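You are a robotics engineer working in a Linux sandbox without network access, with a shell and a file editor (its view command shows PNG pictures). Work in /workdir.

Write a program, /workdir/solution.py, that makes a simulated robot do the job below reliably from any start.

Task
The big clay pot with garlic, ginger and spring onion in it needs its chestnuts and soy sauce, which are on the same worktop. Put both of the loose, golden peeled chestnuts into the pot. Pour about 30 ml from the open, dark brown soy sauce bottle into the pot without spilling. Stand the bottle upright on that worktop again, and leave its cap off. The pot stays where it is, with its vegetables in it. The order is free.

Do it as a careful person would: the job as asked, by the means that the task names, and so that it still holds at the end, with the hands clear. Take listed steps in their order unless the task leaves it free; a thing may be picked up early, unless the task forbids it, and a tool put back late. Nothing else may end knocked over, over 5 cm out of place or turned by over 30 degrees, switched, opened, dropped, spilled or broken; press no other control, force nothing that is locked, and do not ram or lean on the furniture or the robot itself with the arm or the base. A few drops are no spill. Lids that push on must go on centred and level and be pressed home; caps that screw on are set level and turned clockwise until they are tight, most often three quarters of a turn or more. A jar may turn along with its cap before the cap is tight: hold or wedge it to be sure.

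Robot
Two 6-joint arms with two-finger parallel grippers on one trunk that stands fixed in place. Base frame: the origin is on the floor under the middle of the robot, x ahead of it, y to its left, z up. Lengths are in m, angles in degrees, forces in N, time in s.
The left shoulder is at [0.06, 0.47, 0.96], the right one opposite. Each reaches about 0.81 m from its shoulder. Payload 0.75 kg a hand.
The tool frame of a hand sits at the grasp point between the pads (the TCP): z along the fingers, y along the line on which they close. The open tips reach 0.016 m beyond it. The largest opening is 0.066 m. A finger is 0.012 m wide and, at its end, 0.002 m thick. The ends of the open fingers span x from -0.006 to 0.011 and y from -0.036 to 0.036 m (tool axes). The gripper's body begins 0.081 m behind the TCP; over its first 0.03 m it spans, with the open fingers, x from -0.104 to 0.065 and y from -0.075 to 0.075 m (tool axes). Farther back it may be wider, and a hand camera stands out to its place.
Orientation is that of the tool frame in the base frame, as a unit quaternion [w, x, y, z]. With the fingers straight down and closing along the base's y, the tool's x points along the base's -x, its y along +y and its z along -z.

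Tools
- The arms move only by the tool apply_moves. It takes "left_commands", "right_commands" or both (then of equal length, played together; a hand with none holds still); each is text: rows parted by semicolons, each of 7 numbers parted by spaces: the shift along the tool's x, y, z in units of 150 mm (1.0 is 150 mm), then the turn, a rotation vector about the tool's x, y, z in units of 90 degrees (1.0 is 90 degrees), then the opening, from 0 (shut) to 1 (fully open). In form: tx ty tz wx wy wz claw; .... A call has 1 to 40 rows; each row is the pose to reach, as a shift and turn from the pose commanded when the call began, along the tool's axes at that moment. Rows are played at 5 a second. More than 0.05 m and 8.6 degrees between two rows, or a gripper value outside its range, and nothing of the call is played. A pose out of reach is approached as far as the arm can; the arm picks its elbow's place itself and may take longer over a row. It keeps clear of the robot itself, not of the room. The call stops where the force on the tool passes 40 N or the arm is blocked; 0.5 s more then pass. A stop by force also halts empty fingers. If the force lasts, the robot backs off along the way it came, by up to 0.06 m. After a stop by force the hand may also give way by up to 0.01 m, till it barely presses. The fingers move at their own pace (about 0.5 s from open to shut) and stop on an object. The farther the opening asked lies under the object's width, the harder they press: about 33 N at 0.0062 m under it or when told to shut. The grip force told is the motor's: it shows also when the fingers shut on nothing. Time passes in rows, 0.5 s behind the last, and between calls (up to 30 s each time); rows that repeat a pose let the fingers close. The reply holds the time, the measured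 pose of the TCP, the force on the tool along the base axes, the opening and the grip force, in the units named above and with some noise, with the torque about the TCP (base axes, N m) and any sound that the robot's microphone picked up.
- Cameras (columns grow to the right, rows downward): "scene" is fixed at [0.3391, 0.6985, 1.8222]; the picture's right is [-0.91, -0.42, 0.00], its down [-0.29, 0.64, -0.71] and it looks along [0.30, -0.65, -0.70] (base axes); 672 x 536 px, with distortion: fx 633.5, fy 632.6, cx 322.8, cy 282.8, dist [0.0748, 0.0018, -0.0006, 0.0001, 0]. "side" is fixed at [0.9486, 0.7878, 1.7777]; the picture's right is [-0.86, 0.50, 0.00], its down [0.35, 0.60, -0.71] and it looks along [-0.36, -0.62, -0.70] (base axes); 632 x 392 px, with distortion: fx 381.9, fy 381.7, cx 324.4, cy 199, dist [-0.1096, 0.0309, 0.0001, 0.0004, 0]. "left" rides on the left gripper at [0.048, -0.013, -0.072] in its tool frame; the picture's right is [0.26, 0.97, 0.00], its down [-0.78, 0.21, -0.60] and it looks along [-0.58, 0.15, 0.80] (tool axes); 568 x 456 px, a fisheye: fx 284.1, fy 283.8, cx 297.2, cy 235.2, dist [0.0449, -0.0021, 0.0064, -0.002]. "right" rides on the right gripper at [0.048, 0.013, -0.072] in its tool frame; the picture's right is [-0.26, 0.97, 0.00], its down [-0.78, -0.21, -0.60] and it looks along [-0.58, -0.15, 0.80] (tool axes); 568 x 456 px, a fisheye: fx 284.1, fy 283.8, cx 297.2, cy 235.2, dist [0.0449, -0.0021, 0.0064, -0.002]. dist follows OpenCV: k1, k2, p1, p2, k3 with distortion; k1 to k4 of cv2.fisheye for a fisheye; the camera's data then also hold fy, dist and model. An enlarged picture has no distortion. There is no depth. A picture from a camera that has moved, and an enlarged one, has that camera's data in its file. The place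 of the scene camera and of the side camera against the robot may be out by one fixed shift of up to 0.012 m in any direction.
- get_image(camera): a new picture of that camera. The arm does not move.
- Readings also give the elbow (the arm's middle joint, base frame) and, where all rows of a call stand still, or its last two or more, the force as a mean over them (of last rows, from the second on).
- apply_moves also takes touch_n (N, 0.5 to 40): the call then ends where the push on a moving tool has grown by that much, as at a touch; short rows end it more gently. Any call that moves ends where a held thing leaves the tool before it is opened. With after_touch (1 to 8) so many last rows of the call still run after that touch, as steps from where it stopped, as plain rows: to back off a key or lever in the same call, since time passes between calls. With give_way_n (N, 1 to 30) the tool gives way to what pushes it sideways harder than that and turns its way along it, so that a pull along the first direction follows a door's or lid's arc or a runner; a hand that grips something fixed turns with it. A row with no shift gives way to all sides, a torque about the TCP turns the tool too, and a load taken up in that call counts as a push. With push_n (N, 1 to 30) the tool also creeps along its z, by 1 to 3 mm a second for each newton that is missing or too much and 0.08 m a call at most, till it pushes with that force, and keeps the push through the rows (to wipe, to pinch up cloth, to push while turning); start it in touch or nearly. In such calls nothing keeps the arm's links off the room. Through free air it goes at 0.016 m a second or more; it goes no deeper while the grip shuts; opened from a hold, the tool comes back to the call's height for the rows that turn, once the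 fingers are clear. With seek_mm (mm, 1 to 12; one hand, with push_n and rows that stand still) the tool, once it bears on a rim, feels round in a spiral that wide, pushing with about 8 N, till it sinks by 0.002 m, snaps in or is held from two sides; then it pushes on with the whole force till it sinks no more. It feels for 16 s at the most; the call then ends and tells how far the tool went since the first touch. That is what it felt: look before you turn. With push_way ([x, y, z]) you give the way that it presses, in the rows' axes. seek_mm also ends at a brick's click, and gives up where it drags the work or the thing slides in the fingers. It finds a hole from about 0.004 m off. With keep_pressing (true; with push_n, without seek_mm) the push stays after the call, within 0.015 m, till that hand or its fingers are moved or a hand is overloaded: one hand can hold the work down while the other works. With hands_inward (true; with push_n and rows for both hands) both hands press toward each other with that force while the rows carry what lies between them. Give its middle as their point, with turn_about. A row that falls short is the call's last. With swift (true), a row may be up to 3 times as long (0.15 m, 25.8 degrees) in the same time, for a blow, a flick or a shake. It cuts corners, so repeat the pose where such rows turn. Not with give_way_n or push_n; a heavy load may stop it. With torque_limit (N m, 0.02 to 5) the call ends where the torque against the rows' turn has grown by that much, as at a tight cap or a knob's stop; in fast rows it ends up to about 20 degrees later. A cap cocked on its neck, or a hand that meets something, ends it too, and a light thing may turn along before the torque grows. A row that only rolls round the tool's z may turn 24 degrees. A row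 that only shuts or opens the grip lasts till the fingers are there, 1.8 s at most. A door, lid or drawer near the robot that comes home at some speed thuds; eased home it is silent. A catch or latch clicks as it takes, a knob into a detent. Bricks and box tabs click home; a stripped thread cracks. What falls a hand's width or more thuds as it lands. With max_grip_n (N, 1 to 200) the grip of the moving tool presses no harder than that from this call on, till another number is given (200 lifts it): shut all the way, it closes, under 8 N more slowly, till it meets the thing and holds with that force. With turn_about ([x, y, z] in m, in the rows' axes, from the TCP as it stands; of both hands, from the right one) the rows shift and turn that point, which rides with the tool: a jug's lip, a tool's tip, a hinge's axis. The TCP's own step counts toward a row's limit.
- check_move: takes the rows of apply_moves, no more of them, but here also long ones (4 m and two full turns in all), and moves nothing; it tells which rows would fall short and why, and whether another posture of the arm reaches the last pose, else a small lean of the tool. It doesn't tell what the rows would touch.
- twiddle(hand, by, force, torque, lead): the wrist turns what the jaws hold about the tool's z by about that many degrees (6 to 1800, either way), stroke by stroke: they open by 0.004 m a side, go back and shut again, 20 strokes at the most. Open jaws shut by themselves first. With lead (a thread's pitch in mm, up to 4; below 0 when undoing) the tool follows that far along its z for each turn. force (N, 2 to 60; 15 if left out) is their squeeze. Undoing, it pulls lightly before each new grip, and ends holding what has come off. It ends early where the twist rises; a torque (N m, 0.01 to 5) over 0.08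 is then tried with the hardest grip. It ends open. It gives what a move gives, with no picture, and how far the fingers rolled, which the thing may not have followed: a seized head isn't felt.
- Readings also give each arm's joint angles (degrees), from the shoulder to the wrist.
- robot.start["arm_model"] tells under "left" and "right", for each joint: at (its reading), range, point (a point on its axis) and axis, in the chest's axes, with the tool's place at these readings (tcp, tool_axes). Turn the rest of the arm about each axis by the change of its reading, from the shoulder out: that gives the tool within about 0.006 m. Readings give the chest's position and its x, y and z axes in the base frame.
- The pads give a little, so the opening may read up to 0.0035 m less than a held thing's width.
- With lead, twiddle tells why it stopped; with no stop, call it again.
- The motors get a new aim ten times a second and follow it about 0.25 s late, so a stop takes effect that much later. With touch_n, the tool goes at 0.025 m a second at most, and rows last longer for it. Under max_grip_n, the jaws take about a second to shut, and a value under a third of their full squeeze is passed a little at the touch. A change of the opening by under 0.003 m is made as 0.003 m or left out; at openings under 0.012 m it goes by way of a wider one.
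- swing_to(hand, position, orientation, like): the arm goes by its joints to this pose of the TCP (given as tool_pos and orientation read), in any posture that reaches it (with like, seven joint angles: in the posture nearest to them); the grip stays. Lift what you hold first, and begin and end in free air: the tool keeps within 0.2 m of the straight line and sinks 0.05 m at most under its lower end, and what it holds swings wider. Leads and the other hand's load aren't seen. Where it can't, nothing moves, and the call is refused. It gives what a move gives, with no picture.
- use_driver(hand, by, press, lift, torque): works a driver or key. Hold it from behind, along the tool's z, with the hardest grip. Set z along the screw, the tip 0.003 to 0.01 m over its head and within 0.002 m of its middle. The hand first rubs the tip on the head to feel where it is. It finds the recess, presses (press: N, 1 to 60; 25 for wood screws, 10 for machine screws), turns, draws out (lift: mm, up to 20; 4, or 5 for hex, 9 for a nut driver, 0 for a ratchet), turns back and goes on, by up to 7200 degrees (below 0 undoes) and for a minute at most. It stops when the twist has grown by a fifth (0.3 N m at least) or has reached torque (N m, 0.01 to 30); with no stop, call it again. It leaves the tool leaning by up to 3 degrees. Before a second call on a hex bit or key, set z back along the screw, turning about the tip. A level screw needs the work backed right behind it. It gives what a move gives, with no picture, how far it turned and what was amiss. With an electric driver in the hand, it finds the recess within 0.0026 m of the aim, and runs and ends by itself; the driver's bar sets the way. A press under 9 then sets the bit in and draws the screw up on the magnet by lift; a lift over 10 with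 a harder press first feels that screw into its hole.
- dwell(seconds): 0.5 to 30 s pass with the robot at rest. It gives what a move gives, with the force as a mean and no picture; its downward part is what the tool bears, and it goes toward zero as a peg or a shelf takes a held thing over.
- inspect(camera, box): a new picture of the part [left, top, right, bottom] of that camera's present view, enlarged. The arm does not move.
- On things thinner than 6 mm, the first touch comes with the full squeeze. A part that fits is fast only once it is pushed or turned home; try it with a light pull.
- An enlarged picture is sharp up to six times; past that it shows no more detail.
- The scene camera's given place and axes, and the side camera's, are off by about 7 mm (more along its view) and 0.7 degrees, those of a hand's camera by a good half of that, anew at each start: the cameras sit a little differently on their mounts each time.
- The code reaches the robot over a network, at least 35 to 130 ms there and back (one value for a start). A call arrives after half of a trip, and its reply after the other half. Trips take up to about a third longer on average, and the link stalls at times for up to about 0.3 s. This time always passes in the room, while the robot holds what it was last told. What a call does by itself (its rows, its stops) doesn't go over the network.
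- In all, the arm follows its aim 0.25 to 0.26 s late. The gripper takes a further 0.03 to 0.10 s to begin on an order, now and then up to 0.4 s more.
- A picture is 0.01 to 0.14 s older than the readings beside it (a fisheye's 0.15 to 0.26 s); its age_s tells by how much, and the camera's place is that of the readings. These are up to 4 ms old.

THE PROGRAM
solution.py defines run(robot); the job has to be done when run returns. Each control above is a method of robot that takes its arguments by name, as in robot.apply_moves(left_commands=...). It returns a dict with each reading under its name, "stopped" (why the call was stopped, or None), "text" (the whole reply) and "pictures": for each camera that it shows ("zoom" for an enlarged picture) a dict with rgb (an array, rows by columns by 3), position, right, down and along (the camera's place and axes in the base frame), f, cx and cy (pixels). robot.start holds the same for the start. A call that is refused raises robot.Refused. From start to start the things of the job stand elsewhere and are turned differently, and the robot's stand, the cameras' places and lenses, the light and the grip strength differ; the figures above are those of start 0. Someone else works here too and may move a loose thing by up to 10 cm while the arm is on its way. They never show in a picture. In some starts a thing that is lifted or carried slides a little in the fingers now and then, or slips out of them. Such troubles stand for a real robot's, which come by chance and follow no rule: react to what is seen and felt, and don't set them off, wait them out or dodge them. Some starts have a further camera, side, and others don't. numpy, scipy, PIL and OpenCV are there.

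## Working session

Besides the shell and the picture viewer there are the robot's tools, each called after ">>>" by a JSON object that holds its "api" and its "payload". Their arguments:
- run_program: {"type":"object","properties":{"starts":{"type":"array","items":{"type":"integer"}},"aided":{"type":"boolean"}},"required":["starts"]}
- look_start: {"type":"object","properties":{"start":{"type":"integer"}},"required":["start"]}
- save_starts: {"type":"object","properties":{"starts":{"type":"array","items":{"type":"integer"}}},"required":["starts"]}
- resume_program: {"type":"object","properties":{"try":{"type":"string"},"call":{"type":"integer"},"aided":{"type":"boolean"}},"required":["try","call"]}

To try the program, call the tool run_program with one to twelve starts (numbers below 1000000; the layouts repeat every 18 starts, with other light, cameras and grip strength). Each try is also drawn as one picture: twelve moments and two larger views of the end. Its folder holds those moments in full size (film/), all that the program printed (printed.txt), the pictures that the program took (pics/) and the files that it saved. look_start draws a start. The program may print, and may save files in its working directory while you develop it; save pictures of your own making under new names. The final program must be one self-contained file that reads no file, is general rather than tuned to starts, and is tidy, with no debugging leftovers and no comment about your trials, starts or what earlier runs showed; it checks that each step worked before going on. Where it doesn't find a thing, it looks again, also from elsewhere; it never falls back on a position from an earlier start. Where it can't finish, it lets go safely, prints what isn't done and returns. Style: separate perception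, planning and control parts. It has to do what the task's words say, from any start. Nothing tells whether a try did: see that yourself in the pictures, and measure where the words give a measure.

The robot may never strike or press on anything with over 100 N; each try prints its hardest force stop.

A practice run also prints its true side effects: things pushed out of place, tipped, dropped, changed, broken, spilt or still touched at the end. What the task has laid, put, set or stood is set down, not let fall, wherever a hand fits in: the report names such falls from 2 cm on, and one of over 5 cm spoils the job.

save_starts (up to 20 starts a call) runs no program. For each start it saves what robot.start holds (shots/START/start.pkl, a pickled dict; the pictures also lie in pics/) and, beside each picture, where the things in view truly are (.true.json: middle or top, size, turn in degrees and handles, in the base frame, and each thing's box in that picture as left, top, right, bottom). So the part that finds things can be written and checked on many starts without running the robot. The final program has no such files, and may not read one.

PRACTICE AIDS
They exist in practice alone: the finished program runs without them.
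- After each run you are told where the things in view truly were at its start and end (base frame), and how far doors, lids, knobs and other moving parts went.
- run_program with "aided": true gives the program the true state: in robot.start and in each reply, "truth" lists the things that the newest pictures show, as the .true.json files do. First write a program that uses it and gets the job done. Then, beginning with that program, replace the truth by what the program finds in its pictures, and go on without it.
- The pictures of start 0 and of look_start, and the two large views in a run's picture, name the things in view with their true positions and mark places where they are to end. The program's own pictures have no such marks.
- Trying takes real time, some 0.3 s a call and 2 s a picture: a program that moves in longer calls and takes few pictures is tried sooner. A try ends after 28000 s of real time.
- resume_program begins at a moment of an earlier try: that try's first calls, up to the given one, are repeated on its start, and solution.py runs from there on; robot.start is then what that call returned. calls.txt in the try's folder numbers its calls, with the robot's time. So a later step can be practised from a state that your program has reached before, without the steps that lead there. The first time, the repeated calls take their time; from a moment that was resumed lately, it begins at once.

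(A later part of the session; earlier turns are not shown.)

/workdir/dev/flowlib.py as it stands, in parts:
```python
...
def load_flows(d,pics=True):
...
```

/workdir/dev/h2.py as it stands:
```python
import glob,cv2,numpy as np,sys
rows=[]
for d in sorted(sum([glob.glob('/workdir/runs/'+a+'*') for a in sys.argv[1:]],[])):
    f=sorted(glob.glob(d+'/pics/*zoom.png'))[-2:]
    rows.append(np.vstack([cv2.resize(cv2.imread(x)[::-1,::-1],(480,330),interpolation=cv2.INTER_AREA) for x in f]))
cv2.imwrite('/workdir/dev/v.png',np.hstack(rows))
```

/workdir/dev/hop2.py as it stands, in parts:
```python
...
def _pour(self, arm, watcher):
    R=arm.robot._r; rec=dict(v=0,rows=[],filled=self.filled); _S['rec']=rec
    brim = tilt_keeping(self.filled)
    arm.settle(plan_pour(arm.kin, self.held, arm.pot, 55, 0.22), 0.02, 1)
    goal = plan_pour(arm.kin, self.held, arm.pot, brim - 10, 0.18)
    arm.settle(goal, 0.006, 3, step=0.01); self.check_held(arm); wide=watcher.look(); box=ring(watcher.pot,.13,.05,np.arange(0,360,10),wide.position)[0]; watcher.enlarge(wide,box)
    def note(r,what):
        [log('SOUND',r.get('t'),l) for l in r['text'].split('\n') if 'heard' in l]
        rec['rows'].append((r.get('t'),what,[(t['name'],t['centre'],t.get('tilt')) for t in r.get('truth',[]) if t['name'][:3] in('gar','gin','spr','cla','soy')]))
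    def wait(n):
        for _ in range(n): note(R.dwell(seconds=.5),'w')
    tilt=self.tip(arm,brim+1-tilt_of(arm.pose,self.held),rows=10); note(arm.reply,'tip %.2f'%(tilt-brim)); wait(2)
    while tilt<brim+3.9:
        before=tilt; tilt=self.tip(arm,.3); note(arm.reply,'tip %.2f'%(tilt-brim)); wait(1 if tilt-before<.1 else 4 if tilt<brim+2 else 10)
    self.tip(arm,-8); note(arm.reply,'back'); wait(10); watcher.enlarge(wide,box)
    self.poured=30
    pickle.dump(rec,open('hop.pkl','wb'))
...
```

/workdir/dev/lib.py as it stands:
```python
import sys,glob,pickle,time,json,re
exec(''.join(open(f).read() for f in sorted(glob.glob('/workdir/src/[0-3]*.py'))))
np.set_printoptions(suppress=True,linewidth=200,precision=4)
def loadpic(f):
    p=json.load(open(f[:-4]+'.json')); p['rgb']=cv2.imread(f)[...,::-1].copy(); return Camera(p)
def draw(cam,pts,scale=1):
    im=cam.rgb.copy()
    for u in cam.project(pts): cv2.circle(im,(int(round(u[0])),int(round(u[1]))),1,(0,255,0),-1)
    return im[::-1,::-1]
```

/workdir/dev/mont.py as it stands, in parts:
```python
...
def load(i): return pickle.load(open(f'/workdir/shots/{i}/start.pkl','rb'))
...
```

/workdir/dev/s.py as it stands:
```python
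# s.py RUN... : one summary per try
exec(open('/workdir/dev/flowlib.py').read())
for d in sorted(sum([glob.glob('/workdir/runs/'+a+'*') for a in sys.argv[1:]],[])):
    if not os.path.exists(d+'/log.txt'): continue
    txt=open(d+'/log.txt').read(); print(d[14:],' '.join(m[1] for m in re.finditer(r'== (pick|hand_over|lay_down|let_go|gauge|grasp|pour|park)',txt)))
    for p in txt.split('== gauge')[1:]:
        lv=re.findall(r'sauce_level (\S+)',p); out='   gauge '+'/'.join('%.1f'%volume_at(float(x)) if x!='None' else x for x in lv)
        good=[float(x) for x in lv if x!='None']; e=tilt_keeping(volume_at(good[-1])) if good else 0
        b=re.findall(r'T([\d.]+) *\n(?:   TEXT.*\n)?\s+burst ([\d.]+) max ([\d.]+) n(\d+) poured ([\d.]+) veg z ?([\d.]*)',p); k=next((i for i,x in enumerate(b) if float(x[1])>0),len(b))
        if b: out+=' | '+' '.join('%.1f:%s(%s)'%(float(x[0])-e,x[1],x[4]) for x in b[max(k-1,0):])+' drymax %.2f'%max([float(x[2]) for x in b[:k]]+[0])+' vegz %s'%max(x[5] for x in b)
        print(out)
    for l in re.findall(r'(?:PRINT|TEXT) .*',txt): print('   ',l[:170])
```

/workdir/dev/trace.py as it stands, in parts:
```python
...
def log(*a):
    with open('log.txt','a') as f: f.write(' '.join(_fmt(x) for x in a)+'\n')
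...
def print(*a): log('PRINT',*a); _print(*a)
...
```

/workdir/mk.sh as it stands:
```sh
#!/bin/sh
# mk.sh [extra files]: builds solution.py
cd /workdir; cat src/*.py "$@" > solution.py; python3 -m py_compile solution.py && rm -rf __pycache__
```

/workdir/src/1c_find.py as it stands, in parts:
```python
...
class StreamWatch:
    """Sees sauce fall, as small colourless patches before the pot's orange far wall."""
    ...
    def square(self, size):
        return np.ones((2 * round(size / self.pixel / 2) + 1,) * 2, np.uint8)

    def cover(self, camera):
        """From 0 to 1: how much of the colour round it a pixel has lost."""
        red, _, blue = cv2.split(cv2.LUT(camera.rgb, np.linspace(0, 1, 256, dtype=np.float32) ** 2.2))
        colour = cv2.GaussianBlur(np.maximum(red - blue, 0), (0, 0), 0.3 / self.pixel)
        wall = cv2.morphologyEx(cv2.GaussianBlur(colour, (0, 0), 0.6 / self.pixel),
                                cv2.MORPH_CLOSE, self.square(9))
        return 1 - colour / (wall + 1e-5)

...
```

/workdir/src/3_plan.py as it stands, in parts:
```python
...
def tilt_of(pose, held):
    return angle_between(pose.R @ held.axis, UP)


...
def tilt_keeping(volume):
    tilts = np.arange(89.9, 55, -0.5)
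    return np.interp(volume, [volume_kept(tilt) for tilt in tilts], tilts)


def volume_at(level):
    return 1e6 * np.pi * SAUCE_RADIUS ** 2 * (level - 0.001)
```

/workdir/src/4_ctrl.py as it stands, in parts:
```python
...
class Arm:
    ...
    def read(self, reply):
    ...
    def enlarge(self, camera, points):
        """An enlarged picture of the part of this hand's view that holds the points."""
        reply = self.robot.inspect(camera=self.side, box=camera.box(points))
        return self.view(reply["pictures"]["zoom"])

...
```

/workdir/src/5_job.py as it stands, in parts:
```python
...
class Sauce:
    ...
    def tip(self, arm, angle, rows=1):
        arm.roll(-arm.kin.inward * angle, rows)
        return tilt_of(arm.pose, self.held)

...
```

View /workdir/dev/v.png

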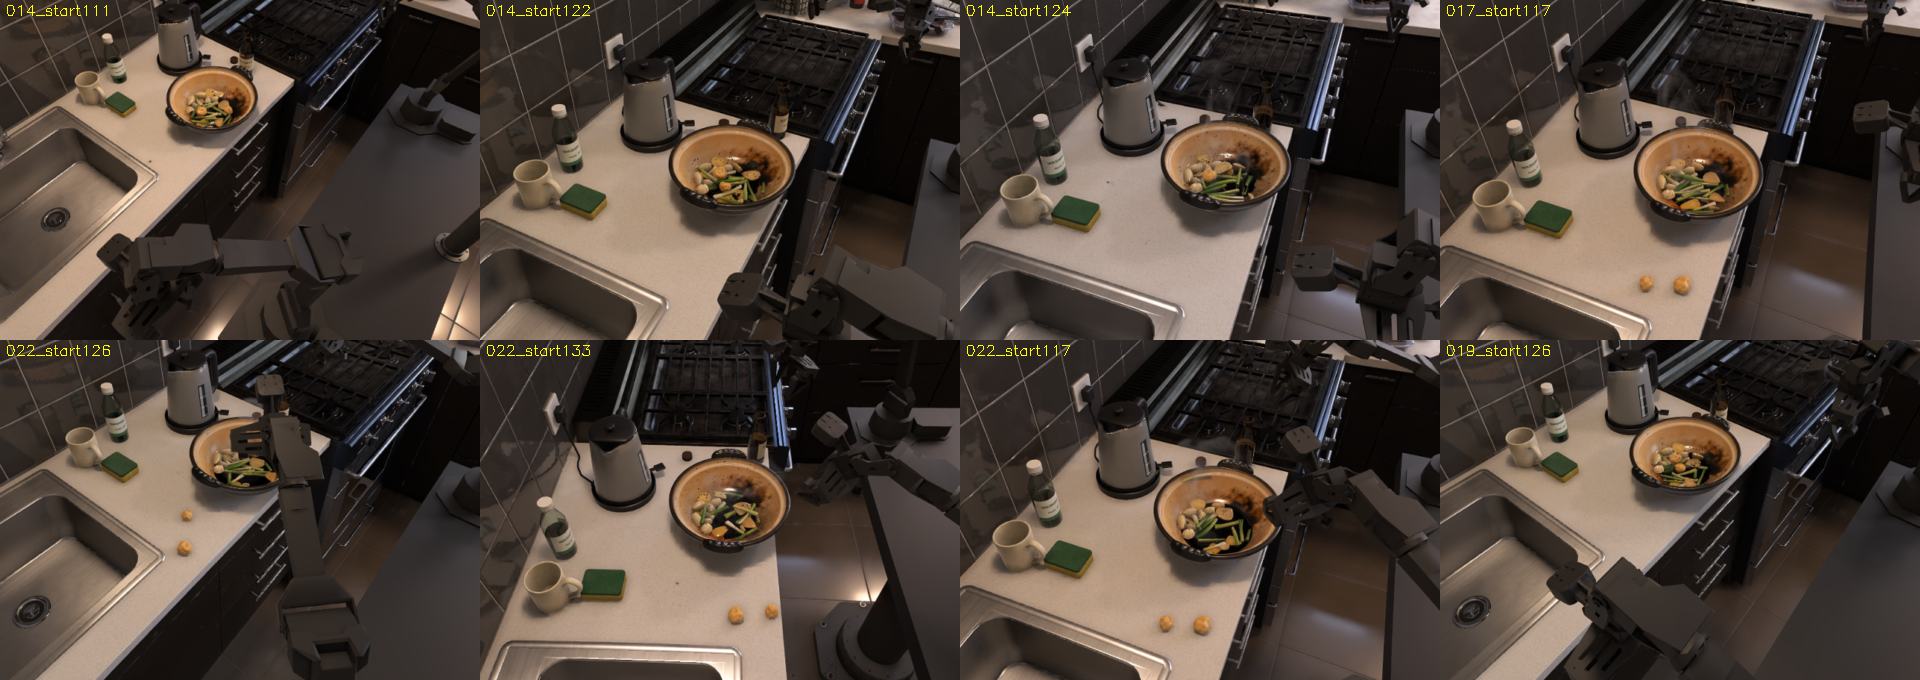

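```bash
cd /workdir && cat > dev/h5.py <<'E'
import pickle,sys,glob,re,numpy as np
from scipy.optimize import linear_sum_assignment as lsa
for d in sorted(sum([glob.glob('/workdir/runs/'+a+'*') for a in sys.argv[1:]],[])):
    try: r=pickle.load(open(d+'/hop.pkl','rb'))
    except Exception: continue
    rows=r['rows']; txt=open(d+'/log.txt').read(); V=re.findall(r'about (\d+) ml',txt)
    ts=np.array([x[0] or np.nan for x in rows]); ok=~np.isnan(ts); ts=np.interp(np.arange(len(ts)),np.nonzero(ok)[0],ts[ok])
    prev=None; last=-9; s=''; tot=0; n=0; zmax=0
    for t,(tt,w,things) in zip(ts,rows):
        v=[(nme,np.array(c)) for nme,c,_ in things if nme[:3] in ('gar','gin','spr')]
        zmax=max([zmax]+[c[2] for _,c in v])
        if w!='w': s+={'t':'^','b':'<','e':''}[w[0]]
        if t-last<.78: continue
        last=t
        if prev and v:
            # only pieces that stay listed: nearest-neighbour moves below 45 mm count, swaps of the list's tail do not
            C=np.array([[np.linalg.norm(a[1]-b[1])+(a[0]!=b[0]) for b in prev[:9]] for a in v]); mv=C.min(0); m=np.minimum(mv,.03).sum()*1000
            s+='.' if m<5 else str(min(9,int(m//10))); tot+=m*(m>=5); n+=m>=5
        prev=v or prev
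    print(d[14:],V,'n',n,'tot %.0f'%tot,'zmax %.0f'%((zmax-.91)*1000),'thuds',txt.count('SOUND'),s[-75:])
E
python3 dev/h5.py 020 021 022 023
python3 - <<'E'
s=open('/workdir/dev/hop2.py').read()
a=s.index("    tilt=self.tip(arm,brim+1"); b=s.index("    self.poured=30")
s=s[:a]+"""    tilt=self.tip(arm,brim+.5-tilt_of(arm.pose,self.held),rows=10); note(arm.reply,'tip %.2f'%(tilt-brim))
    tilt=self.tip(arm,brim+3.6-tilt,rows=2); note(arm.reply,'tip %.2f'%(tilt-brim)); wait(3)
    self.tip(arm,-8); note(arm.reply,'back'); wait(22); watcher.enlarge(wide,box)
"""+s[b:]
open('/workdir/dev/hop4.py','w').write(s)
E
./mk.sh dev/trace.py dev/hop4.py
```

```text
020_start133 [] n 5 tot 98 zmax 30 thuds 0 .^....^....^....^....^...^.......<1.............312...........0............
020_start151 [] n 9 tot 296 zmax 43 thuds 0 ..^....^....^...1^13..^...^.......<634215..................................
020_start169 [] n 2 tot 18 zmax 23 thuds 0 ^....^....^....^....^....^..1..0.<.........................................
020_start187 [] n 7 tot 161 zmax 29 thuds 0 ^....^....^....^....^....^.......<.121441....0.............................
021_start133 [] n 7 tot 241 zmax 159 thuds 1 ..^....^....^...^....^....^....^...^......0<020468.........................
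021_start151 [] n 2 tot 67 zmax 28 thuds 0 ...^....^....^....^....^...^...^....^.......<42............................
021_start169 [] n 8 tot 155 zmax 32 thuds 0 ^....^....^....^....^....^....^....^..11052<.111...........................
021_start187 [] n 11 tot 163 zmax 26 thuds 0 ^....^....^....^....^....^....^....^...1030<2100200........................
022_start114 ['33'] n 10 tot 253 zmax 107 thuds 0 ..........^.^...........^.0..441221.^...........^..^...5.......<.10........
022_start117 ['47'] n 9 tot 145 zmax 81 thuds 1 .........^..^..^.042120....^0.1........^...........^...........<...........
022_start123 ['44'] n 9 tot 104 zmax 28 thuds 0 ^00...003.1.^..1.00.....^...........^..^...........^...........<...........
022_start126 ['44'] n 14 tot 146 zmax 165 thuds 1 ....000001^.^..0........^0...11.1...^3.^..........^.^....00....<...........
022_start127 ['66'] n 17 tot 281 zmax 60 thuds 0 ...^...10451000^..^...022.....^..^...........^..^..^...........<...........
022_start128 ['30'] n 20 tot 494 zmax 48 thuds 0 .0..5.....^..12.......^......21...^..^20........^..^0......1220<4811240....
022_start133 ['28'] n 12 tot 245 zmax 44 thuds 2 .^...........^...........^...........^0........1^33^010.0......<..1115.....
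022_start151 ['21'] n 4 tot 103 zmax 26 thuds 0 .........^..^...........^..^...........^...........^...........<.2132......
023_start117 [] n 3 tot 23 zmax 26 thuds 0 ^^.....^....^.....^....0^.....^........<.01.............................
023_start123 [] n 6 tot 147 zmax 72 thuds 0 ^^.....^....^....^....0^....^....3.2<34.1............................
023_start126 [] n 10 tot 120 zmax 59 thuds 0 ^^...^..^..^..^...^..^..0.<0.0001.2002..
023_start133 [] n 9 tot 169 zmax 134 thuds 0 ^^...^...^...^...^...^...^.....<112321010...........
```

>>> {"api": "run_program", "payload": {"starts": [133,126,117,123], "aided": true}}

```text
start 133: the program ran to its end; ended at 137 s after 92 calls; force stops 0; side effects: none; picture: runs/024_start133/film.png
truly, at the start (base frame, m): peeled chestnut middle [0.6, 0.302, 0.921], turned 155.0 degrees; clay pot middle [0.62, 0.02, 0.965], turned 180.0 degrees; peeled chestnut middle [0.52, 0.289, 0.921], turned 154.0 degrees; soy sauce bottle middle [0.537, -0.219, 1.004], turned -74.0 degrees; sink unit worktop top [0.808, 0.033, 0.91], turned -90.0 degrees; rear left burner knob middle [0.413, -0.521, 0.866], turned to 0.0 degrees (shut 0.0, open 270.0); front left burner knob middle [0.413, -0.404, 0.866], turned to 0.0 degrees (shut 0.0, open 270.0); oven dial middle [0.413, -0.658, 0.866], turned to 0.0 degrees (shut 0.0, open 270.0); medium burner cap middle [0.598, -0.428, 0.918], turned -180.0 degrees; spring onion piece middle [0.557, 0.017, 0.926], turned -113.0 degrees; ginger slice middle [0.57, 0.051, 0.924], turned 180.0 degrees; garlic clove middle [0.576, 0.076, 0.926], turned 111.0 degrees; spring onion piece middle [0.568, 0.028, 0.927], turned -107.0 degrees
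truly, at the end (base frame, m): peeled chestnut middle [0.6, 0.302, 0.921], turned 155.0 degrees; clay pot middle [0.62, 0.02, 0.965], turned 180.0 degrees; peeled chestnut middle [0.52, 0.289, 0.921], turned 154.0 degrees; soy sauce bottle middle [0.54, -0.218, 1.004], turned -75.0 degrees; sink unit worktop top [0.808, 0.033, 0.91], turned -90.0 degrees; spring onion piece middle [0.556, 0.05, 0.932], turned -108.0 degrees; spring onion piece middle [0.58, 0.076, 0.929], turned -171.0 degrees; ginger slice middle [0.566, 0.05, 0.924], turned 180.0 degrees; ginger slice middle [0.599, 0.09, 0.927], turned 154.0 degrees; garlic clove middle [0.58, 0.065, 0.925], turned 153.0 degrees; spring onion piece middle [0.548, 0.016, 0.925], turned -130.0 degrees; spring onion piece middle [0.625, 0.074, 0.928], turned -95.0 degrees; spring onion piece middle [0.605, 0.024, 0.931], turned 107.0 degrees; spring onion piece middle [0.619, 0.048, 0.923], turned 51.0 degrees; spring onion piece middle [0.633, 0.037, 0.93], turned 69.0 degrees; spring onion piece middle [0.622, 0.029, 0.924], turned 40.0 degrees
truly, parts that move: rear left burner knob turns from 0 (shut) to 270 (open) degrees: 0 at the start, 0 to 0 on the way, 0 at the end; front left burner knob turns from 0 (shut) to 270 (open) degrees: 0 at the start, 0 to 0 on the way, 0 at the end; oven dial turns from 0 (shut) to 270 (open) degrees: 0 at the start, 0 to 0 on the way, 0 at the end
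about 16 ml of sauce poured
Done.

start 126: the program ran to its end; ended at 135 s after 90 calls; force stops 0; side effects: none; picture: runs/024_start126/film.png
truly, at the start (base frame, m): peeled chestnut middle [0.57, 0.232, 0.921], turned 56.0 degrees; clay pot middle [0.62, -0.08, 0.965], turned 180.0 degrees; peeled chestnut middle [0.637, 0.15, 0.921], turned 43.0 degrees; soy sauce bottle middle [0.661, -0.32, 1.004], turned -67.0 degrees; sink unit worktop top [0.808, -0.067, 0.91], turned -90.0 degrees; spring onion piece middle [0.557, -0.083, 0.926], turned -113.0 degrees; spring onion piece middle [0.568, -0.072, 0.927], turned -107.0 degrees; ginger slice middle [0.57, -0.049, 0.924], turned 180.0 degrees; spring onion piece middle [0.585, -0.063, 0.928], turned 61.0 degrees; garlic clove middle [0.576, -0.025, 0.926], turned 111.0 degrees
truly, at the end (base frame, m): peeled chestnut middle [0.57, 0.232, 0.921], turned 56.0 degrees; clay pot middle [0.62, -0.08, 0.965], turned 180.0 degrees; peeled chestnut middle [0.637, 0.15, 0.921], turned 43.0 degrees; soy sauce bottle middle [0.663, -0.318, 1.004], turned -67.0 degrees; sink unit worktop top [0.808, -0.067, 0.91], turned -90.0 degrees; lid middle [0.75, -0.32, 0.918], turned 180.0 degrees; garlic clove middle [0.569, -0.03, 0.926], turned 128.0 degrees; spring onion piece middle [0.601, -0.011, 0.932], turned 148.0 degrees; ginger slice middle [0.599, -0.008, 0.927], turned 165.0 degrees; spring onion piece middle [0.585, -0.034, 0.926], turned -51.0 degrees; garlic clove middle [0.64, -0.147, 0.933], turned 154.0 degrees; ginger slice middle [0.567, -0.057, 0.923], turned 144.0 degrees; spring onion piece middle [0.561, -0.073, 0.928], turned -109.0 degrees; medium burner cap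 middle [0.598, -0.528, 0.918], turned 180.0 degrees; left burner grate middle [0.703, -0.516, 0.926], turned 180.0 degrees; spring onion piece middle [0.585, -0.128, 0.924], turned 116.0 degrees
truly, parts that move: front left burner knob turns from 0 (shut) to 270 (open) degrees: 0 at the start, 0 to 0 on the way, 0 at the end; kettle switch turns from 0 (shut) to 14 (open) degrees: 0 at the start, 0 to 0 on the way, 0 at the end; kettle lid turns from 0 (shut) to 82 (open) degrees: -0 at the start, -0 to -0 on the way, -0 at the end
about 26 ml of sauce poured
Done.

start 117: the program ran to its end; ended at 140 s after 87 calls; force stops 0; side effects: none; picture: runs/024_start117/film.png
truly, at the start (base frame, m): peeled chestnut middle [0.563, 0.282, 0.921], turned 140.0 degrees; clay pot middle [0.62, 0.02, 0.965], turned 180.0 degrees; peeled chestnut middle [0.636, 0.303, 0.921], turned -25.0 degrees; soy sauce bottle middle [0.627, -0.248, 1.004], turned 7.0 degrees; sink unit worktop top [0.808, 0.033, 0.91], turned -90.0 degrees; rear left burner knob middle [0.413, -0.521, 0.866], turned to 0.0 degrees (shut 0.0, open 270.0); front left burner knob middle [0.413, -0.404, 0.866], turned to 0.0 degrees (shut 0.0, open 270.0); oven dial middle [0.413, -0.658, 0.866], turned to 0.0 degrees (shut 0.0, open 270.0); medium burner cap middle [0.598, -0.428, 0.918], turned -180.0 degrees; spring onion piece middle [0.557, 0.017, 0.926], turned -113.0 degrees; ginger slice middle [0.57, 0.051, 0.924], turned 180.0 degrees; garlic clove middle [0.576, 0.076, 0.926], turned 111.0 degrees; spring onion piece middle [0.568, 0.028, 0.927], turned -107.0 degrees; spring onion piece middle [0.585, 0.037, 0.928], turned 61.0 degrees; ginger slice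 middle [0.607, 0.109, 0.935], turned 169.0 degrees; spring onion piece middle [0.607, 0.09, 0.931], turned 5.0 degrees
truly, at the end (base frame, m): peeled chestnut middle [0.563, 0.282, 0.921], turned 140.0 degrees; clay pot middle [0.62, 0.02, 0.965], turned 180.0 degrees; peeled chestnut middle [0.636, 0.303, 0.921], turned -25.0 degrees; soy sauce bottle middle [0.629, -0.246, 1.004], turned 6.0 degrees; sink unit worktop top [0.808, 0.033, 0.91], turned -90.0 degrees; spring onion piece middle [0.566, 0.074, 0.932], turned -166.0 degrees; spring onion piece middle [0.588, 0.09, 0.926], turned -155.0 degrees; medium burner cap middle [0.598, -0.428, 0.918], turned -180.0 degrees; garlic clove middle [0.58, 0.064, 0.925], turned -9.0 degrees; spring onion piece middle [0.575, 0.049, 0.928], turned 132.0 degrees; ginger slice middle [0.602, 0.074, 0.929], turned -122.0 degrees; spring onion piece middle [0.562, 0.023, 0.925], turned 141.0 degrees; ginger slice middle [0.578, 0.038, 0.923], turned -176.0 degrees; left burner grate middle [0.703, -0.416, 0.926], turned 180.0 degrees; lid middle [0.75, -0.22, 0.918], turned -180.0 degrees; spring onion piece middle [0.553, 0.002, 0.925], turned -98.0 degrees
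truly, parts that move: rear left burner knob turns from 0 (shut) to 270 (open) degrees: 0 at the start, 0 to 0 on the way, 0 at the end; front left burner knob turns from 0 (shut) to 270 (open) degrees: 0 at the start, 0 to 0 on the way, 0 at the end; oven dial turns from 0 (shut) to 270 (open) degrees: 0 at the start, 0 to 0 on the way, 0 at the end; kettle switch turns from 0 (shut) to 14 (open) degrees: 0 at the start, 0 to 0 on the way, 0 at the end
about 23 ml of sauce poured
Done.

start 123: the program ran to its end; ended at 134 s after 86 calls; force stops 0; side effects: none; picture: runs/024_start123/film.png
truly, at the start (base frame, m): peeled chestnut middle [0.615, 0.276, 0.921], turned 9.0 degrees; clay pot middle [0.62, -0.03, 0.965], turned 180.0 degrees; peeled chestnut middle [0.515, 0.207, 0.921], turned -125.0 degrees; soy sauce bottle middle [0.527, -0.268, 1.004], turned 137.0 degrees; sink unit worktop top [0.808, -0.017, 0.91], turned -90.0 degrees; front left burner knob middle [0.413, -0.454, 0.866], turned to 0.0 degrees (shut 0.0, open 270.0); rear left burner knob middle [0.413, -0.571, 0.866], turned to 0.0 degrees (shut 0.0, open 270.0); medium burner cap middle [0.598, -0.478, 0.918], turned -180.0 degrees; oven dial middle [0.413, -0.708, 0.866], turned to 0.0 degrees (shut 0.0, open 270.0)
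truly, at the end (base frame, m): peeled chestnut middle [0.615, 0.276, 0.921], turned 9.0 degrees; clay pot middle [0.62, -0.03, 0.965], turned 180.0 degrees; peeled chestnut middle [0.515, 0.207, 0.921], turned -125.0 degrees; soy sauce bottle middle [0.532, -0.269, 1.004], turned 136.0 degrees; sink unit worktop top [0.808, -0.017, 0.91], turned -90.0 degrees; ginger slice middle [0.571, -0.001, 0.934], turned -146.0 degrees; garlic clove middle [0.586, 0.027, 0.926], turned 16.0 degrees; ginger slice middle [0.61, 0.048, 0.928], turned 162.0 degrees; spring onion piece middle [0.609, 0.027, 0.928], turned 23.0 degrees; spring onion piece middle [0.565, -0.029, 0.924], turned -142.0 degrees; spring onion piece middle [0.589, -0.016, 0.925], turned 72.0 degrees; spring onion piece middle [0.573, -0.036, 0.929], turned -125.0 degrees; spring onion piece middle [0.626, 0.021, 0.925], turned -136.0 degrees; spring onion piece middle [0.627, 0.013, 0.927], turned 41.0 degrees; spring onion piece middle [0.628, 0.004, 0.924], turned 42.0 degrees; spring onion piece middle [0.62, -0.019, 0.924], turned 33.0 degrees
truly, parts that move: front left burner knob turns from 0 (shut) to 270 (open) degrees: 0 at the start, 0 to 0 on the way, 0 at the end; rear left burner knob turns from 0 (shut) to 270 (open) degrees: 0 at the start, 0 to 0 on the way, 0 at the end; oven dial turns from 0 (shut) to 270 (open) degrees: 0 at the start, 0 to 0 on the way, 0 at the end
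about 25 ml of sauce poured
Done.
```

```bash
cd /workdir; python3 dev/h5.py 024; python3 dev/h2.py 024
```

```text
024_start117 ['23'] n 7 tot 128 zmax 43 thuds 0 ^^...3<31211..0...............
024_start123 ['25'] n 5 tot 109 zmax 26 thuds 0 ^^....<.21150.................
024_start126 ['26'] n 11 tot 166 zmax 29 thuds 0 ^^...0<4110..........00.0112.
024_start133 ['16'] n 3 tot 30 zmax 29 thuds 0 ^^....<001....................
```

View /workdir/dev/v.png

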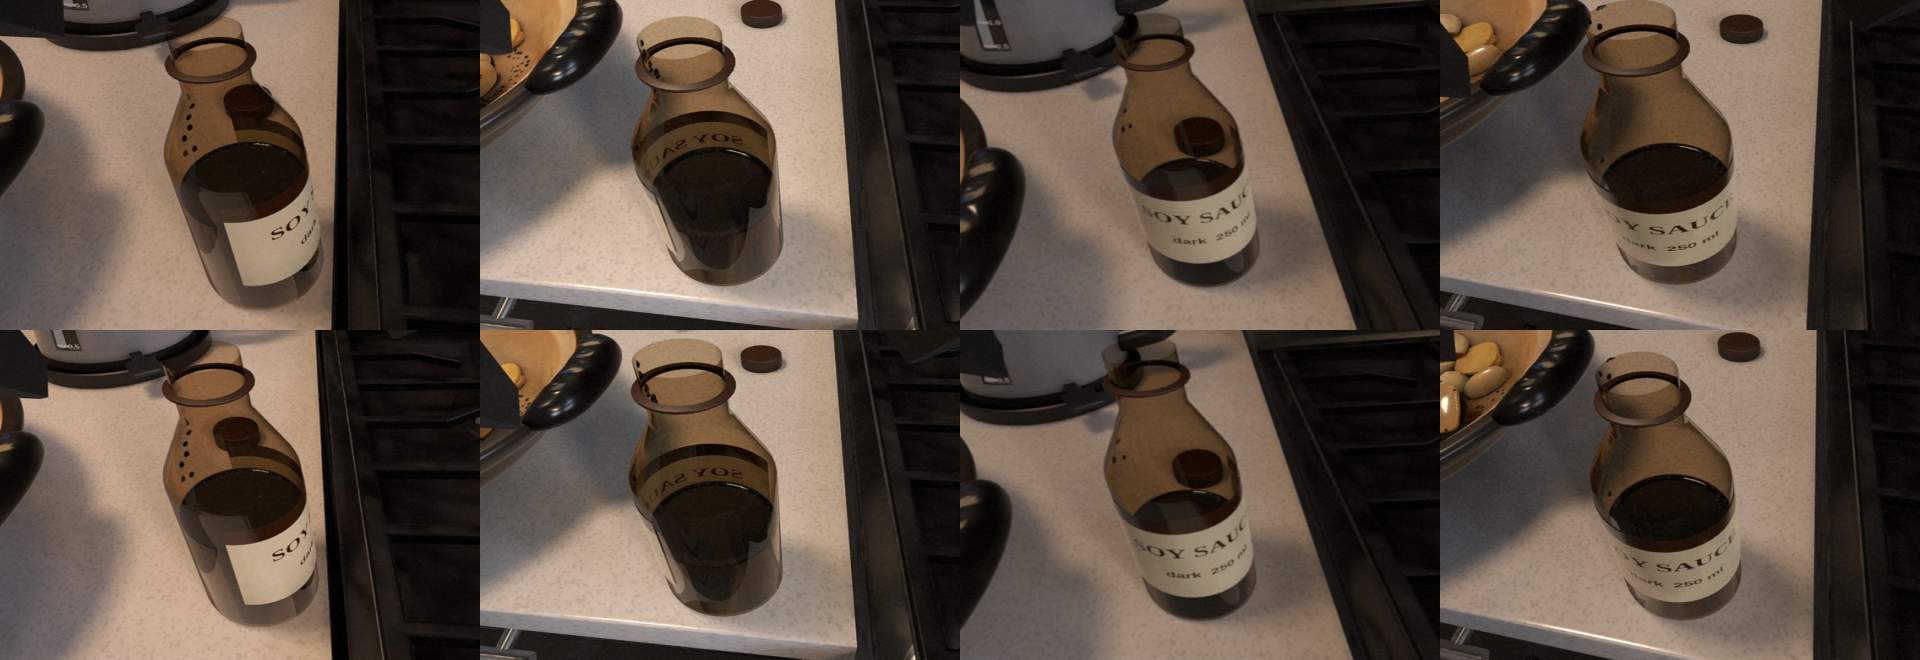

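```bash
cd /workdir && python3 - <<'E'
import pickle,numpy as np
r=pickle.load(open('runs/023_start133/hop.pkl','rb'))['rows']
b=[i for i,x in enumerate(r) if x[1]=='back'][0]
p=np.array([9,-71,15.]); out=[]
for i in range(b-8,b+75):
    c=[(np.array(c)-[.62,.02,.91])*1000 for n,c,_ in r[i][2] if n[:3]=='gin']; tl=[t for n,c,t in r[i][2] if n[:3]=='gin']
    k=int(np.argmin([np.hypot(*(x-p)[:2]) for x in c])); p=c[k]; out.append('(%.0f,%.0f,%.0f)'%tuple(p))
print(' '.join(out))
E
python3 - <<'E'
import json,glob
f=glob.glob('/workdir/shots/*/pics/*scene.true.json')[0]
d=json.load(open(f)); d=d if isinstance(d,list) else d.get('things',d)
for t in d:
    if t['name'][:3] in('gar','gin','spr','cla','pee'): print(t)
E
```

```text
(9,-71,15) (9,-71,15) (9,-71,15) (9,-71,15) (9,-71,15) (9,-71,15) (9,-71,15) (9,-71,15) (9,-70,15) (8,-69,17) (8,-68,16) (7,-67,16) (6,-65,15) (5,-64,17) (5,-65,15) (5,-65,16) (5,-65,15) (5,-65,15) (5,-65,14) (5,-65,14) (5,-65,14) (5,-65,14) (5,-65,14) (5,-65,14) (5,-65,20) (3,-65,26) (-3,-60,105) (-7,-56,134) (-14,-52,125) (-17,-48,80) (-11,-52,15) (-8,-55,15) (-11,-54,15) (-11,-53,14) (-11,-53,15) (-9,-53,17) (-9,-54,15) (-10,-52,15) (-10,-53,15) (-11,-52,15) (-11,-51,17) (-11,-50,16) (-11,-50,15) (-11,-50,16) (-11,-51,15) (-11,-50,15) (-10,-51,16) (-11,-49,19) (-15,-45,42) (-19,-43,92) (-23,-42,88) (-28,-40,42) (-29,-42,18) (-29,-43,17) (-28,-45,16) (-27,-46,14) (-28,-45,14) (-29,-42,26) (-30,-45,19) (-28,-46,15) (-28,-45,16) (-27,-45,15) (-24,-47,25) (-20,-48,20) (-17,-50,22) (-16,-50,14) (-17,-46,20) (-18,-46,15) (-17,-46,14) (-18,-46,18) (-18,-46,15) (-19,-45,20) (-20,-46,22) (-20,-46,33) (-24,-43,26) (-27,-42,17) (-26,-43,20) (-25,-45,16) (-24,-49,21) (-22,-49,16) (-23,-48,17) (-21,-48,16) (-22,-47,16)
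{'name': 'peeled chestnut', 'centre': [0.65, 0.319, 0.921], 'size': [0.035, 0.038, 0.024], 'yaw': -70.0, 'tilt': 10, 'foot_top_z': [0.906, 0.937], 'box': [240, 412, 263, 433]}
{'name': 'clay pot', 'centre': [0.632, 0.061, 0.965], 'size': [0.31, 0.35, 0.109], 'yaw': 174.0, 'tilt': 0, 'foot_top_z': [0.91, 1.019], 'handles': [[0.618, -0.101, 1.006], [0.664, 0.221, 1.006]], 'box': [244, 231, 411, 369]}
{'name': 'peeled chestnut', 'centre': [0.514, 0.337, 0.921], 'size': [0.03, 0.031, 0.024], 'yaw': -139.0, 'tilt': 11, 'foot_top_z': [0.905, 0.936], 'box': [307, 457, 325, 476]}
```

```bash
cd /workdir && python3 dev/s.py 018 019; cat dev/flowlib.py | head -30
```

```text
018_start111 gauge grasp pour gauge park
   gauge 157.2/157.2
   gauge 127.3/126.9
    PRINT about 30 ml of sauce poured
    PRINT Done.
018_start114 gauge grasp gauge grasp pour gauge park
   gauge 147.9/147.1
   gauge 147.9/147.1
   gauge 113.4/111.3
    PRINT sauce: the bottle slid down in the fingers
    PRINT about 35 ml of sauce poured
    PRINT Done.
018_start117 gauge grasp pour gauge park
   gauge 185.9/185.9
   gauge 138.2/138.2
    PRINT about 48 ml of sauce poured
    PRINT Done.
018_start123 gauge grasp pour gauge park
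   gauge 181.7/161.0/159.3
   gauge 133.2/130.7/131.5
    PRINT about 28 ml of sauce poured
    PRINT Done.
019_start126 pick hand_over lay_down pick hand_over lay_down gauge grasp pour gauge grasp pour gauge park
   gauge 139.9/139.5 | 0.1:0.0(0.0) 0.5:0.2(0.0) 0.8:4.4(0.2) 1.2:0.6(4.4) 2.0:5.8(9.3) 2.5:8.5(20.5) 2.5:0.0(26.6) 2.7:7.5(27.2) drymax 0.00 vegz 1.004
   gauge 115.5/115.5 | 0.7:0.0(24.2) 1.5:0.8(24.2) 2.0:5.1(25.1) drymax 0.00 vegz 0.942
   gauge 108.7/108.3
    TEXT heard: thud
    PRINT about 31 ml of sauce poured
    PRINT Done.
019_start127 pick lay_down pick lay_down gauge grasp pour gauge park
   gauge 174.9/174.9 | 0.7:0.0(0.0) 1.4:8.8(0.0) 2.1:11.9(8.8) 2.1:0.0(18.7) 3.0:9.9(18.7) drymax 0.00 vegz 0.967
   gauge 139.1/139.9
    PRINT about 35 ml of sauce poured
    PRINT Done.
019_start128 pick hand_over lay_down pick hand_over lay_down gauge grasp pour gauge grasp pour gauge park
   gauge 166.5/166.5 | 0.5:0.0(0.0) 1.1:1.0(0.0) 1.5:9.4(8.4) 1.8:2.2(14.3) 2.6:9.9(18.6) drymax 0.16 vegz 0.936
   gauge 142.9/142.9 | 0.7:0.0(23.6) 1.2:0.6(23.6) 1.9:2.7(24.2) drymax 0.00 vegz 0.944
   gauge 139.1/139.1
    PRINT about 27 ml of sauce poured
    PRINT Done.
019_start133 pick lay_down pick lay_down gauge grasp pour gauge grasp pour gauge grasp pour gauge park
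   gauge 155.1/155.1 | 1.3:0.0(0.0) 1.6:0.5(0.0) 2.2:3.5(0.5) 2.5:2.2(9.5) 3.0:7.6(13.6) 3.3:1.2(19.7) 4.2:6.0(24.2) drymax 0.00 vegz 0.936
   gauge 130.2/131.1 | -0.8:0.0(24.4) -0.5:0.3(24.4) 0.1:0.0(24.7) drymax 0.00 vegz 1.103
   gauge 130.7/130.7 | 2.1:0.0(24.4) 2.8:5.8(24.4) drymax 0.00 vegz 0.937
   gauge 123.5/126.9/123.5
    TEXT heard: thud, thud
    PRINT about 32 ml of sauce poured
    PRINT Done.
exec(open('/workdir/dev/lib.py').read())
def load_flows(d,pics=True):
    out=[]
    if not os.path.exists(d+'/flow.pkl'): return out
    txt=open(d+'/log.txt').read()
    times={int(l.split()[0]):float(l.split()[1]) for l in open(d+'/calls.txt') if l[0].isdigit()}
    gauges=[[float(x) for x in re.findall(r'sauce_level ([\d.]+)',p)] for p in txt.split('== gauge')[1:]]
    for i,rec in enumerate(pickle.load(open(d+'/flow.pkl','rb'))):
        rec['pot']=Body(*rec['pot']); rec['times']=np.array([times.get(n,0) for n in rec['n']])
        rec['levels']=gauges
        if pics:
            rec['cams']=[]
            for n in rec['n']:
                c=Camera.__new__(Camera); c.__dict__.update(rec['cam']); c.rgb=cv2.imread(picfile(d,n))[...,::-1].copy(); rec['cams'].append(c)
        out.append(rec)
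    return out
import os
def picfile(d,n):
    calls=[l.split() for l in open(d+'/calls.txt') if l[0].isdigit()]
    k=sum(c[3] in('get_image','inspect') for c in calls[:n])
    return sorted(f for f in glob.glob(d+'/pics/*.png') if not os.path.basename(f).startswith('000'))[k-1]
```

```bash
cd /workdir && cat dev/lib.py; cat dev/t21.py; ls runs/*/flow.pkl; python3 - <<'E'
import pickle
for d in ('016_start109','017_start114','018_start111','019_start126'):
    f=pickle.load(open('/workdir/runs/'+d+'/flow.pkl','rb')); print(d,[{k:(len(v) if hasattr(v,'__len__') else v) for k,v in r.items()} for r in f])
E
head -5 runs/019_start126/calls.txt; nproc
```

```text
import sys,glob,pickle,time,json,re
exec(''.join(open(f).read() for f in sorted(glob.glob('/workdir/src/[0-3]*.py'))))
np.set_printoptions(suppress=True,linewidth=200,precision=4)
def loadpic(f):
    p=json.load(open(f[:-4]+'.json')); p['rgb']=cv2.imread(f)[...,::-1].copy(); return Camera(p)
def draw(cam,pts,scale=1):
    im=cam.rgb.copy()
    for u in cam.project(pts): cv2.circle(im,(int(round(u[0])),int(round(u[1]))),1,(0,255,0),-1)
    return im[::-1,::-1]
exec(open('/workdir/dev/flowlib.py').read())
out=[]
for d in sorted(sum([glob.glob('runs/'+a+'*') for a in sys.argv[1:]],[])):
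  for r in load_flows(d):
    W=StreamWatch(r['cams'][0],r['pot'],r['spot']); F=[]
    for c in r['cams'][1:]:
        a=W.cover(c); f=a-cv2.dilate(np.min(W.past,0),W.square(1.2)); W.past=W.past[-7:]+[a]; k=W.pixel**2/W.height
        F.append([(a[W.window&(f>th)]**p).sum()*k for th,p in ((.15,0),(.15,1),(.25,0),(.25,1),(.15,2),(.25,2),(.25,4))])
    F=np.array(F); L=[np.median(l) for l in r['levels'] if l]; got=volume_at(L[0])-volume_at(L[-1]); t=r['times'][1:]
    I=np.trapezoid(F,t,axis=0); first=np.argmax(F[:,3]>.03); out.append(got/I)
    print(d[5:],'%.1f'%got,np.round(got/I,1),'dry max',np.round(F[:first-4].max(0)[:4],3),np.round(F[first-4:first+5,3],2))
    if 'k' in r: print('    ',' '.join('%.1f:%.1f'%(T-tilt_keeping(volume_at(L[0])),F[a:b,3].sum()*np.diff(t)[np.diff(t)<.6].mean()*4.5) for T,a,b in list(zip(r['tilt'],r['k'],r['k'][1:]+[len(F)]))[-10:]))
print(np.exp(np.log(out).mean(0)),np.log(out).std(0))
runs/016_start109/flow.pkl
runs/016_start111/flow.pkl
runs/017_start114/flow.pkl
runs/017_start117/flow.pkl
runs/017_start120/flow.pkl
runs/017_start123/flow.pkl
runs/018_start111/flow.pkl
runs/018_start114/flow.pkl
runs/018_start117/flow.pkl
runs/018_start123/flow.pkl
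runs/019_start126/flow.pkl
runs/019_start127/flow.pkl
runs/019_start128/flow.pkl
runs/019_start133/flow.pkl
1 2.6 s apply_moves
2 2.7 s get_image
3 4.1 s apply_moves
4 4.2 s get_image
5 7.2 s apply_moves
2Traceback (most recent call last):
  File "<stdin>", line 3, in <module>
AttributeError: 'str' object has no attribute 'items'
```

```bash
cd /workdir && cat > dev/t22.py <<'E'
# collects per-frame stream features with times, tilts and gauged amounts
exec(open('/workdir/dev/flowlib.py').read())
out=[]
for d in sorted(sum([glob.glob('runs/'+a+'*') for a in sys.argv[1:]],[])):
  try: flows=load_flows(d)
  except Exception as e: print(d,'skip',e); continue
  txt=open(d+'/log.txt').read()
  moves=[(float(t),float(T)) for t,T in re.findall(r' #\d+ t([\d.]+) r .* T([\d.]+)',txt)]
  for i,r in enumerate(flows):
    W=StreamWatch(r['cams'][0],r['pot'],r['spot']); F=[]
    for c in r['cams'][1:]:
        a=W.cover(c); f=a-cv2.dilate(np.min(W.past,0),W.square(1.2)); W.past=W.past[-7:]+[a]; k=W.pixel**2/W.height
        F.append([(a[W.window&(f>th)]**p).sum()*k for th,p in ((.15,0),(.15,1),(.25,0),(.25,1),(.15,2))])
    L=[np.median(l) for l in r['levels'] if l]; L=[l for j,l in enumerate(L) if j==0 or len(flows)>1 or j==len(L)-1]
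    t=r['times'][1:]
    out.append(dict(d=d[5:],i=i,F=np.array(F),t=t,V0=volume_at(L[i]),V1=volume_at(L[i+1]),moves=[m for m in moves if t[0]-1<m[0]<t[-1]+3],pixel=W.pixel,height=W.height))
    print(d,i,len(t),'%.1f'%(out[-1]['V0']-out[-1]['V1']),flush=True)
pickle.dump(out,open('dev/flows_%s.pkl'%sys.argv[1],'wb'))
E
python3 dev/t22.py 017 018 019
```

```text
runs/017_start114 0 120 30.1
runs/017_start117 0 104 20.7
runs/017_start120 0 128 28.2
runs/017_start123 0 84 17.7
runs/018_start111 0 264 30.1
runs/018_start114 0 323 35.2
runs/018_start117 0 172 47.6
runs/018_start123 0 178 29.5
runs/019_start126 0 369 24.2
runs/019_start126 1 165 7.0
runs/019_start127 0 162 35.4
runs/019_start128 0 242 23.6
runs/019_start128 1 136 3.8
runs/019_start133 0 241 24.4
runs/019_start133 1 68 0.0
runs/019_start133 2 136 7.2
```

```bash
cd /workdir && cat > dev/t23.py <<'E'
exec(open('/workdir/dev/flowlib.py').read())
D=sum([pickle.load(open(f,'rb')) for f in sorted(glob.glob('/workdir/dev/flows_*.pkl'))],[])
D=[r for r in D if r['V0']-r['V1']>12]
W,H=600,150; im=np.full((H*((len(D)+2)//3),W*3,3),255,np.uint8)
for n,r in enumerate(D):
    t,F=r['t'],r['F'][:,0]; brim=tilt_keeping(r['V0']); t1=t[-1]+1.5; t0=t1-20; ox,oy=n%3*W,n//3*H
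    X=lambda x:int(ox+(x-t0)/20*(W-10)); 
    for a,b in zip(t,F):
        if a>t0: cv2.line(im,(X(a),oy+H-5),(X(a),int(oy+H-5-b*15)),(0,0,0)); cv2.circle(im,(X(a),oy+H-3),1,(0,160,0))
    for a,T in r['moves']:
        if t0<a<t1: cv2.line(im,(X(a),oy+20),(X(a),oy+H),(0,0,255)); cv2.putText(im,'%.1f'%(T-brim),(X(a)+2,oy+32),0,.4,(0,0,255))
    cv2.putText(im,'%s V0 %.0f got %.1f int %.1f px %.2f'%(r['d'],r['V0'],r['V0']-r['V1'],np.trapezoid(F,t),r['pixel']),(ox+5,oy+14),0,.45,(255,0,0))
cv2.imwrite('/workdir/dev/v.png',im)
E
python3 dev/t23.py
```

```text
(no output)
```

View /workdir/dev/v.png

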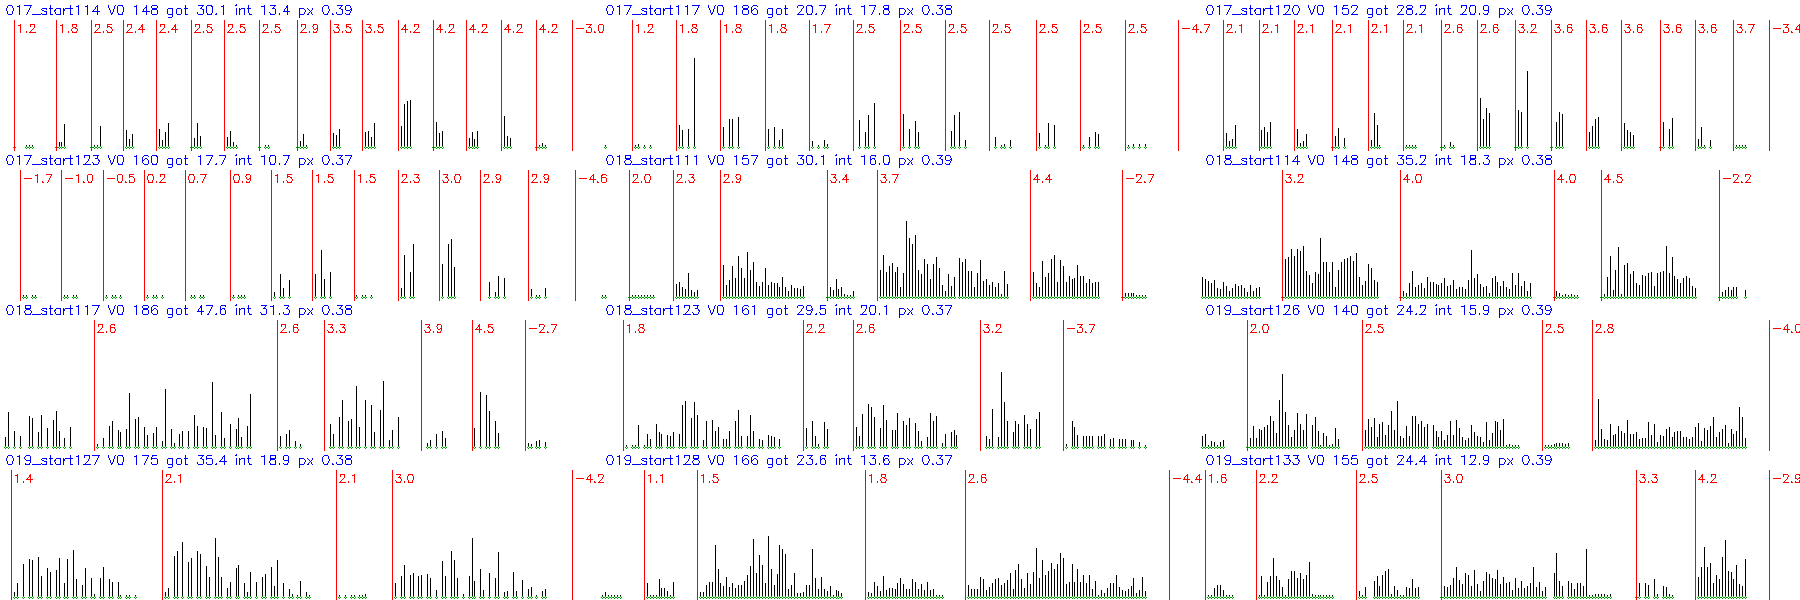

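```bash
cd /workdir && cat > dev/t24.py <<'E'
exec(open('/workdir/dev/flowlib.py').read())
D=sum([pickle.load(open(f,'rb')) for f in sorted(glob.glob('/workdir/dev/flows_*.pkl'))],[])
R=[]
for r in D:
    got=r['V0']-r['V1']; t=r['t']; F=r['F']
    if r['d'][:3]=='017' or got<3: continue
    I=np.r_[np.trapezoid(F,t,axis=0),np.trapezoid(F[:,0]**.7,t),np.trapezoid(F[:,0]**1.3,t),np.trapezoid(F[:,0]>.3,t)]
    print(r['d'],'V0 %.0f got %.1f dt %.3f h %.0f'%(r['V0'],got,np.median(np.diff(t[::5]))/5,r['height']),np.round(got/I,2),'mean cover %.2f'%(I[1]/I[0]))
    if got>12: R.append(np.log(got/I))
print(np.exp(np.mean(R,0)).round(2),np.std(R,0,ddof=1).round(3))
E
python3 dev/t24.py
```

```text
018_start111 V0 157 got 30.1 dt 0.080 h 52 [ 1.89  5.05  2.89  6.35 10.29  2.02  1.69  3.89] mean cover 0.37
018_start114 V0 148 got 35.2 dt 0.080 h 49 [1.93 4.84 2.98 6.06 9.07 2.01 1.77 3.48] mean cover 0.40
018_start117 V0 186 got 47.6 dt 0.300 h 50 [1.52 3.81 2.07 4.54 7.62 1.74 1.27 3.83] mean cover 0.40
018_start123 V0 161 got 29.5 dt 0.140 h 46 [1.47 3.09 1.8  3.37 5.37 1.55 1.34 2.78] mean cover 0.48
019_start126 V0 140 got 24.2 dt 0.080 h 48 [1.52 3.6  2.31 4.74 6.44 1.51 1.48 2.62] mean cover 0.42
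019_start126 V0 115 got 7.0 dt 0.080 h 48 [ 1.78  5.14  2.68  6.54 11.75  1.82  1.69  3.48] mean cover 0.35
019_start127 V0 175 got 35.4 dt 0.160 h 50 [1.87 4.99 2.93 6.31 9.7  2.15 1.58 5.06] mean cover 0.37
019_start128 V0 166 got 23.6 dt 0.100 h 47 [1.74 4.25 2.77 5.87 8.5  1.77 1.62 3.05] mean cover 0.41
019_start128 V0 143 got 3.8 dt 0.100 h 47 [ 1.92  5.17  3.42  8.53 12.38  1.7   2.08  2.81] mean cover 0.37
019_start133 V0 155 got 24.4 dt 0.100 h 50 [1.89 3.7  2.26 3.97 5.95 1.95 1.77 3.49] mean cover 0.51
019_start133 V0 131 got 7.2 dt 0.120 h 51 [2.79 5.61 3.38 6.08 9.32 3.13 2.4  8.43] mean cover 0.50
[1.72 4.11 2.46 5.03 7.68 1.82 1.56 3.46] [0.115 0.179 0.188 0.237 0.24  0.129 0.124 0.21 ]
```

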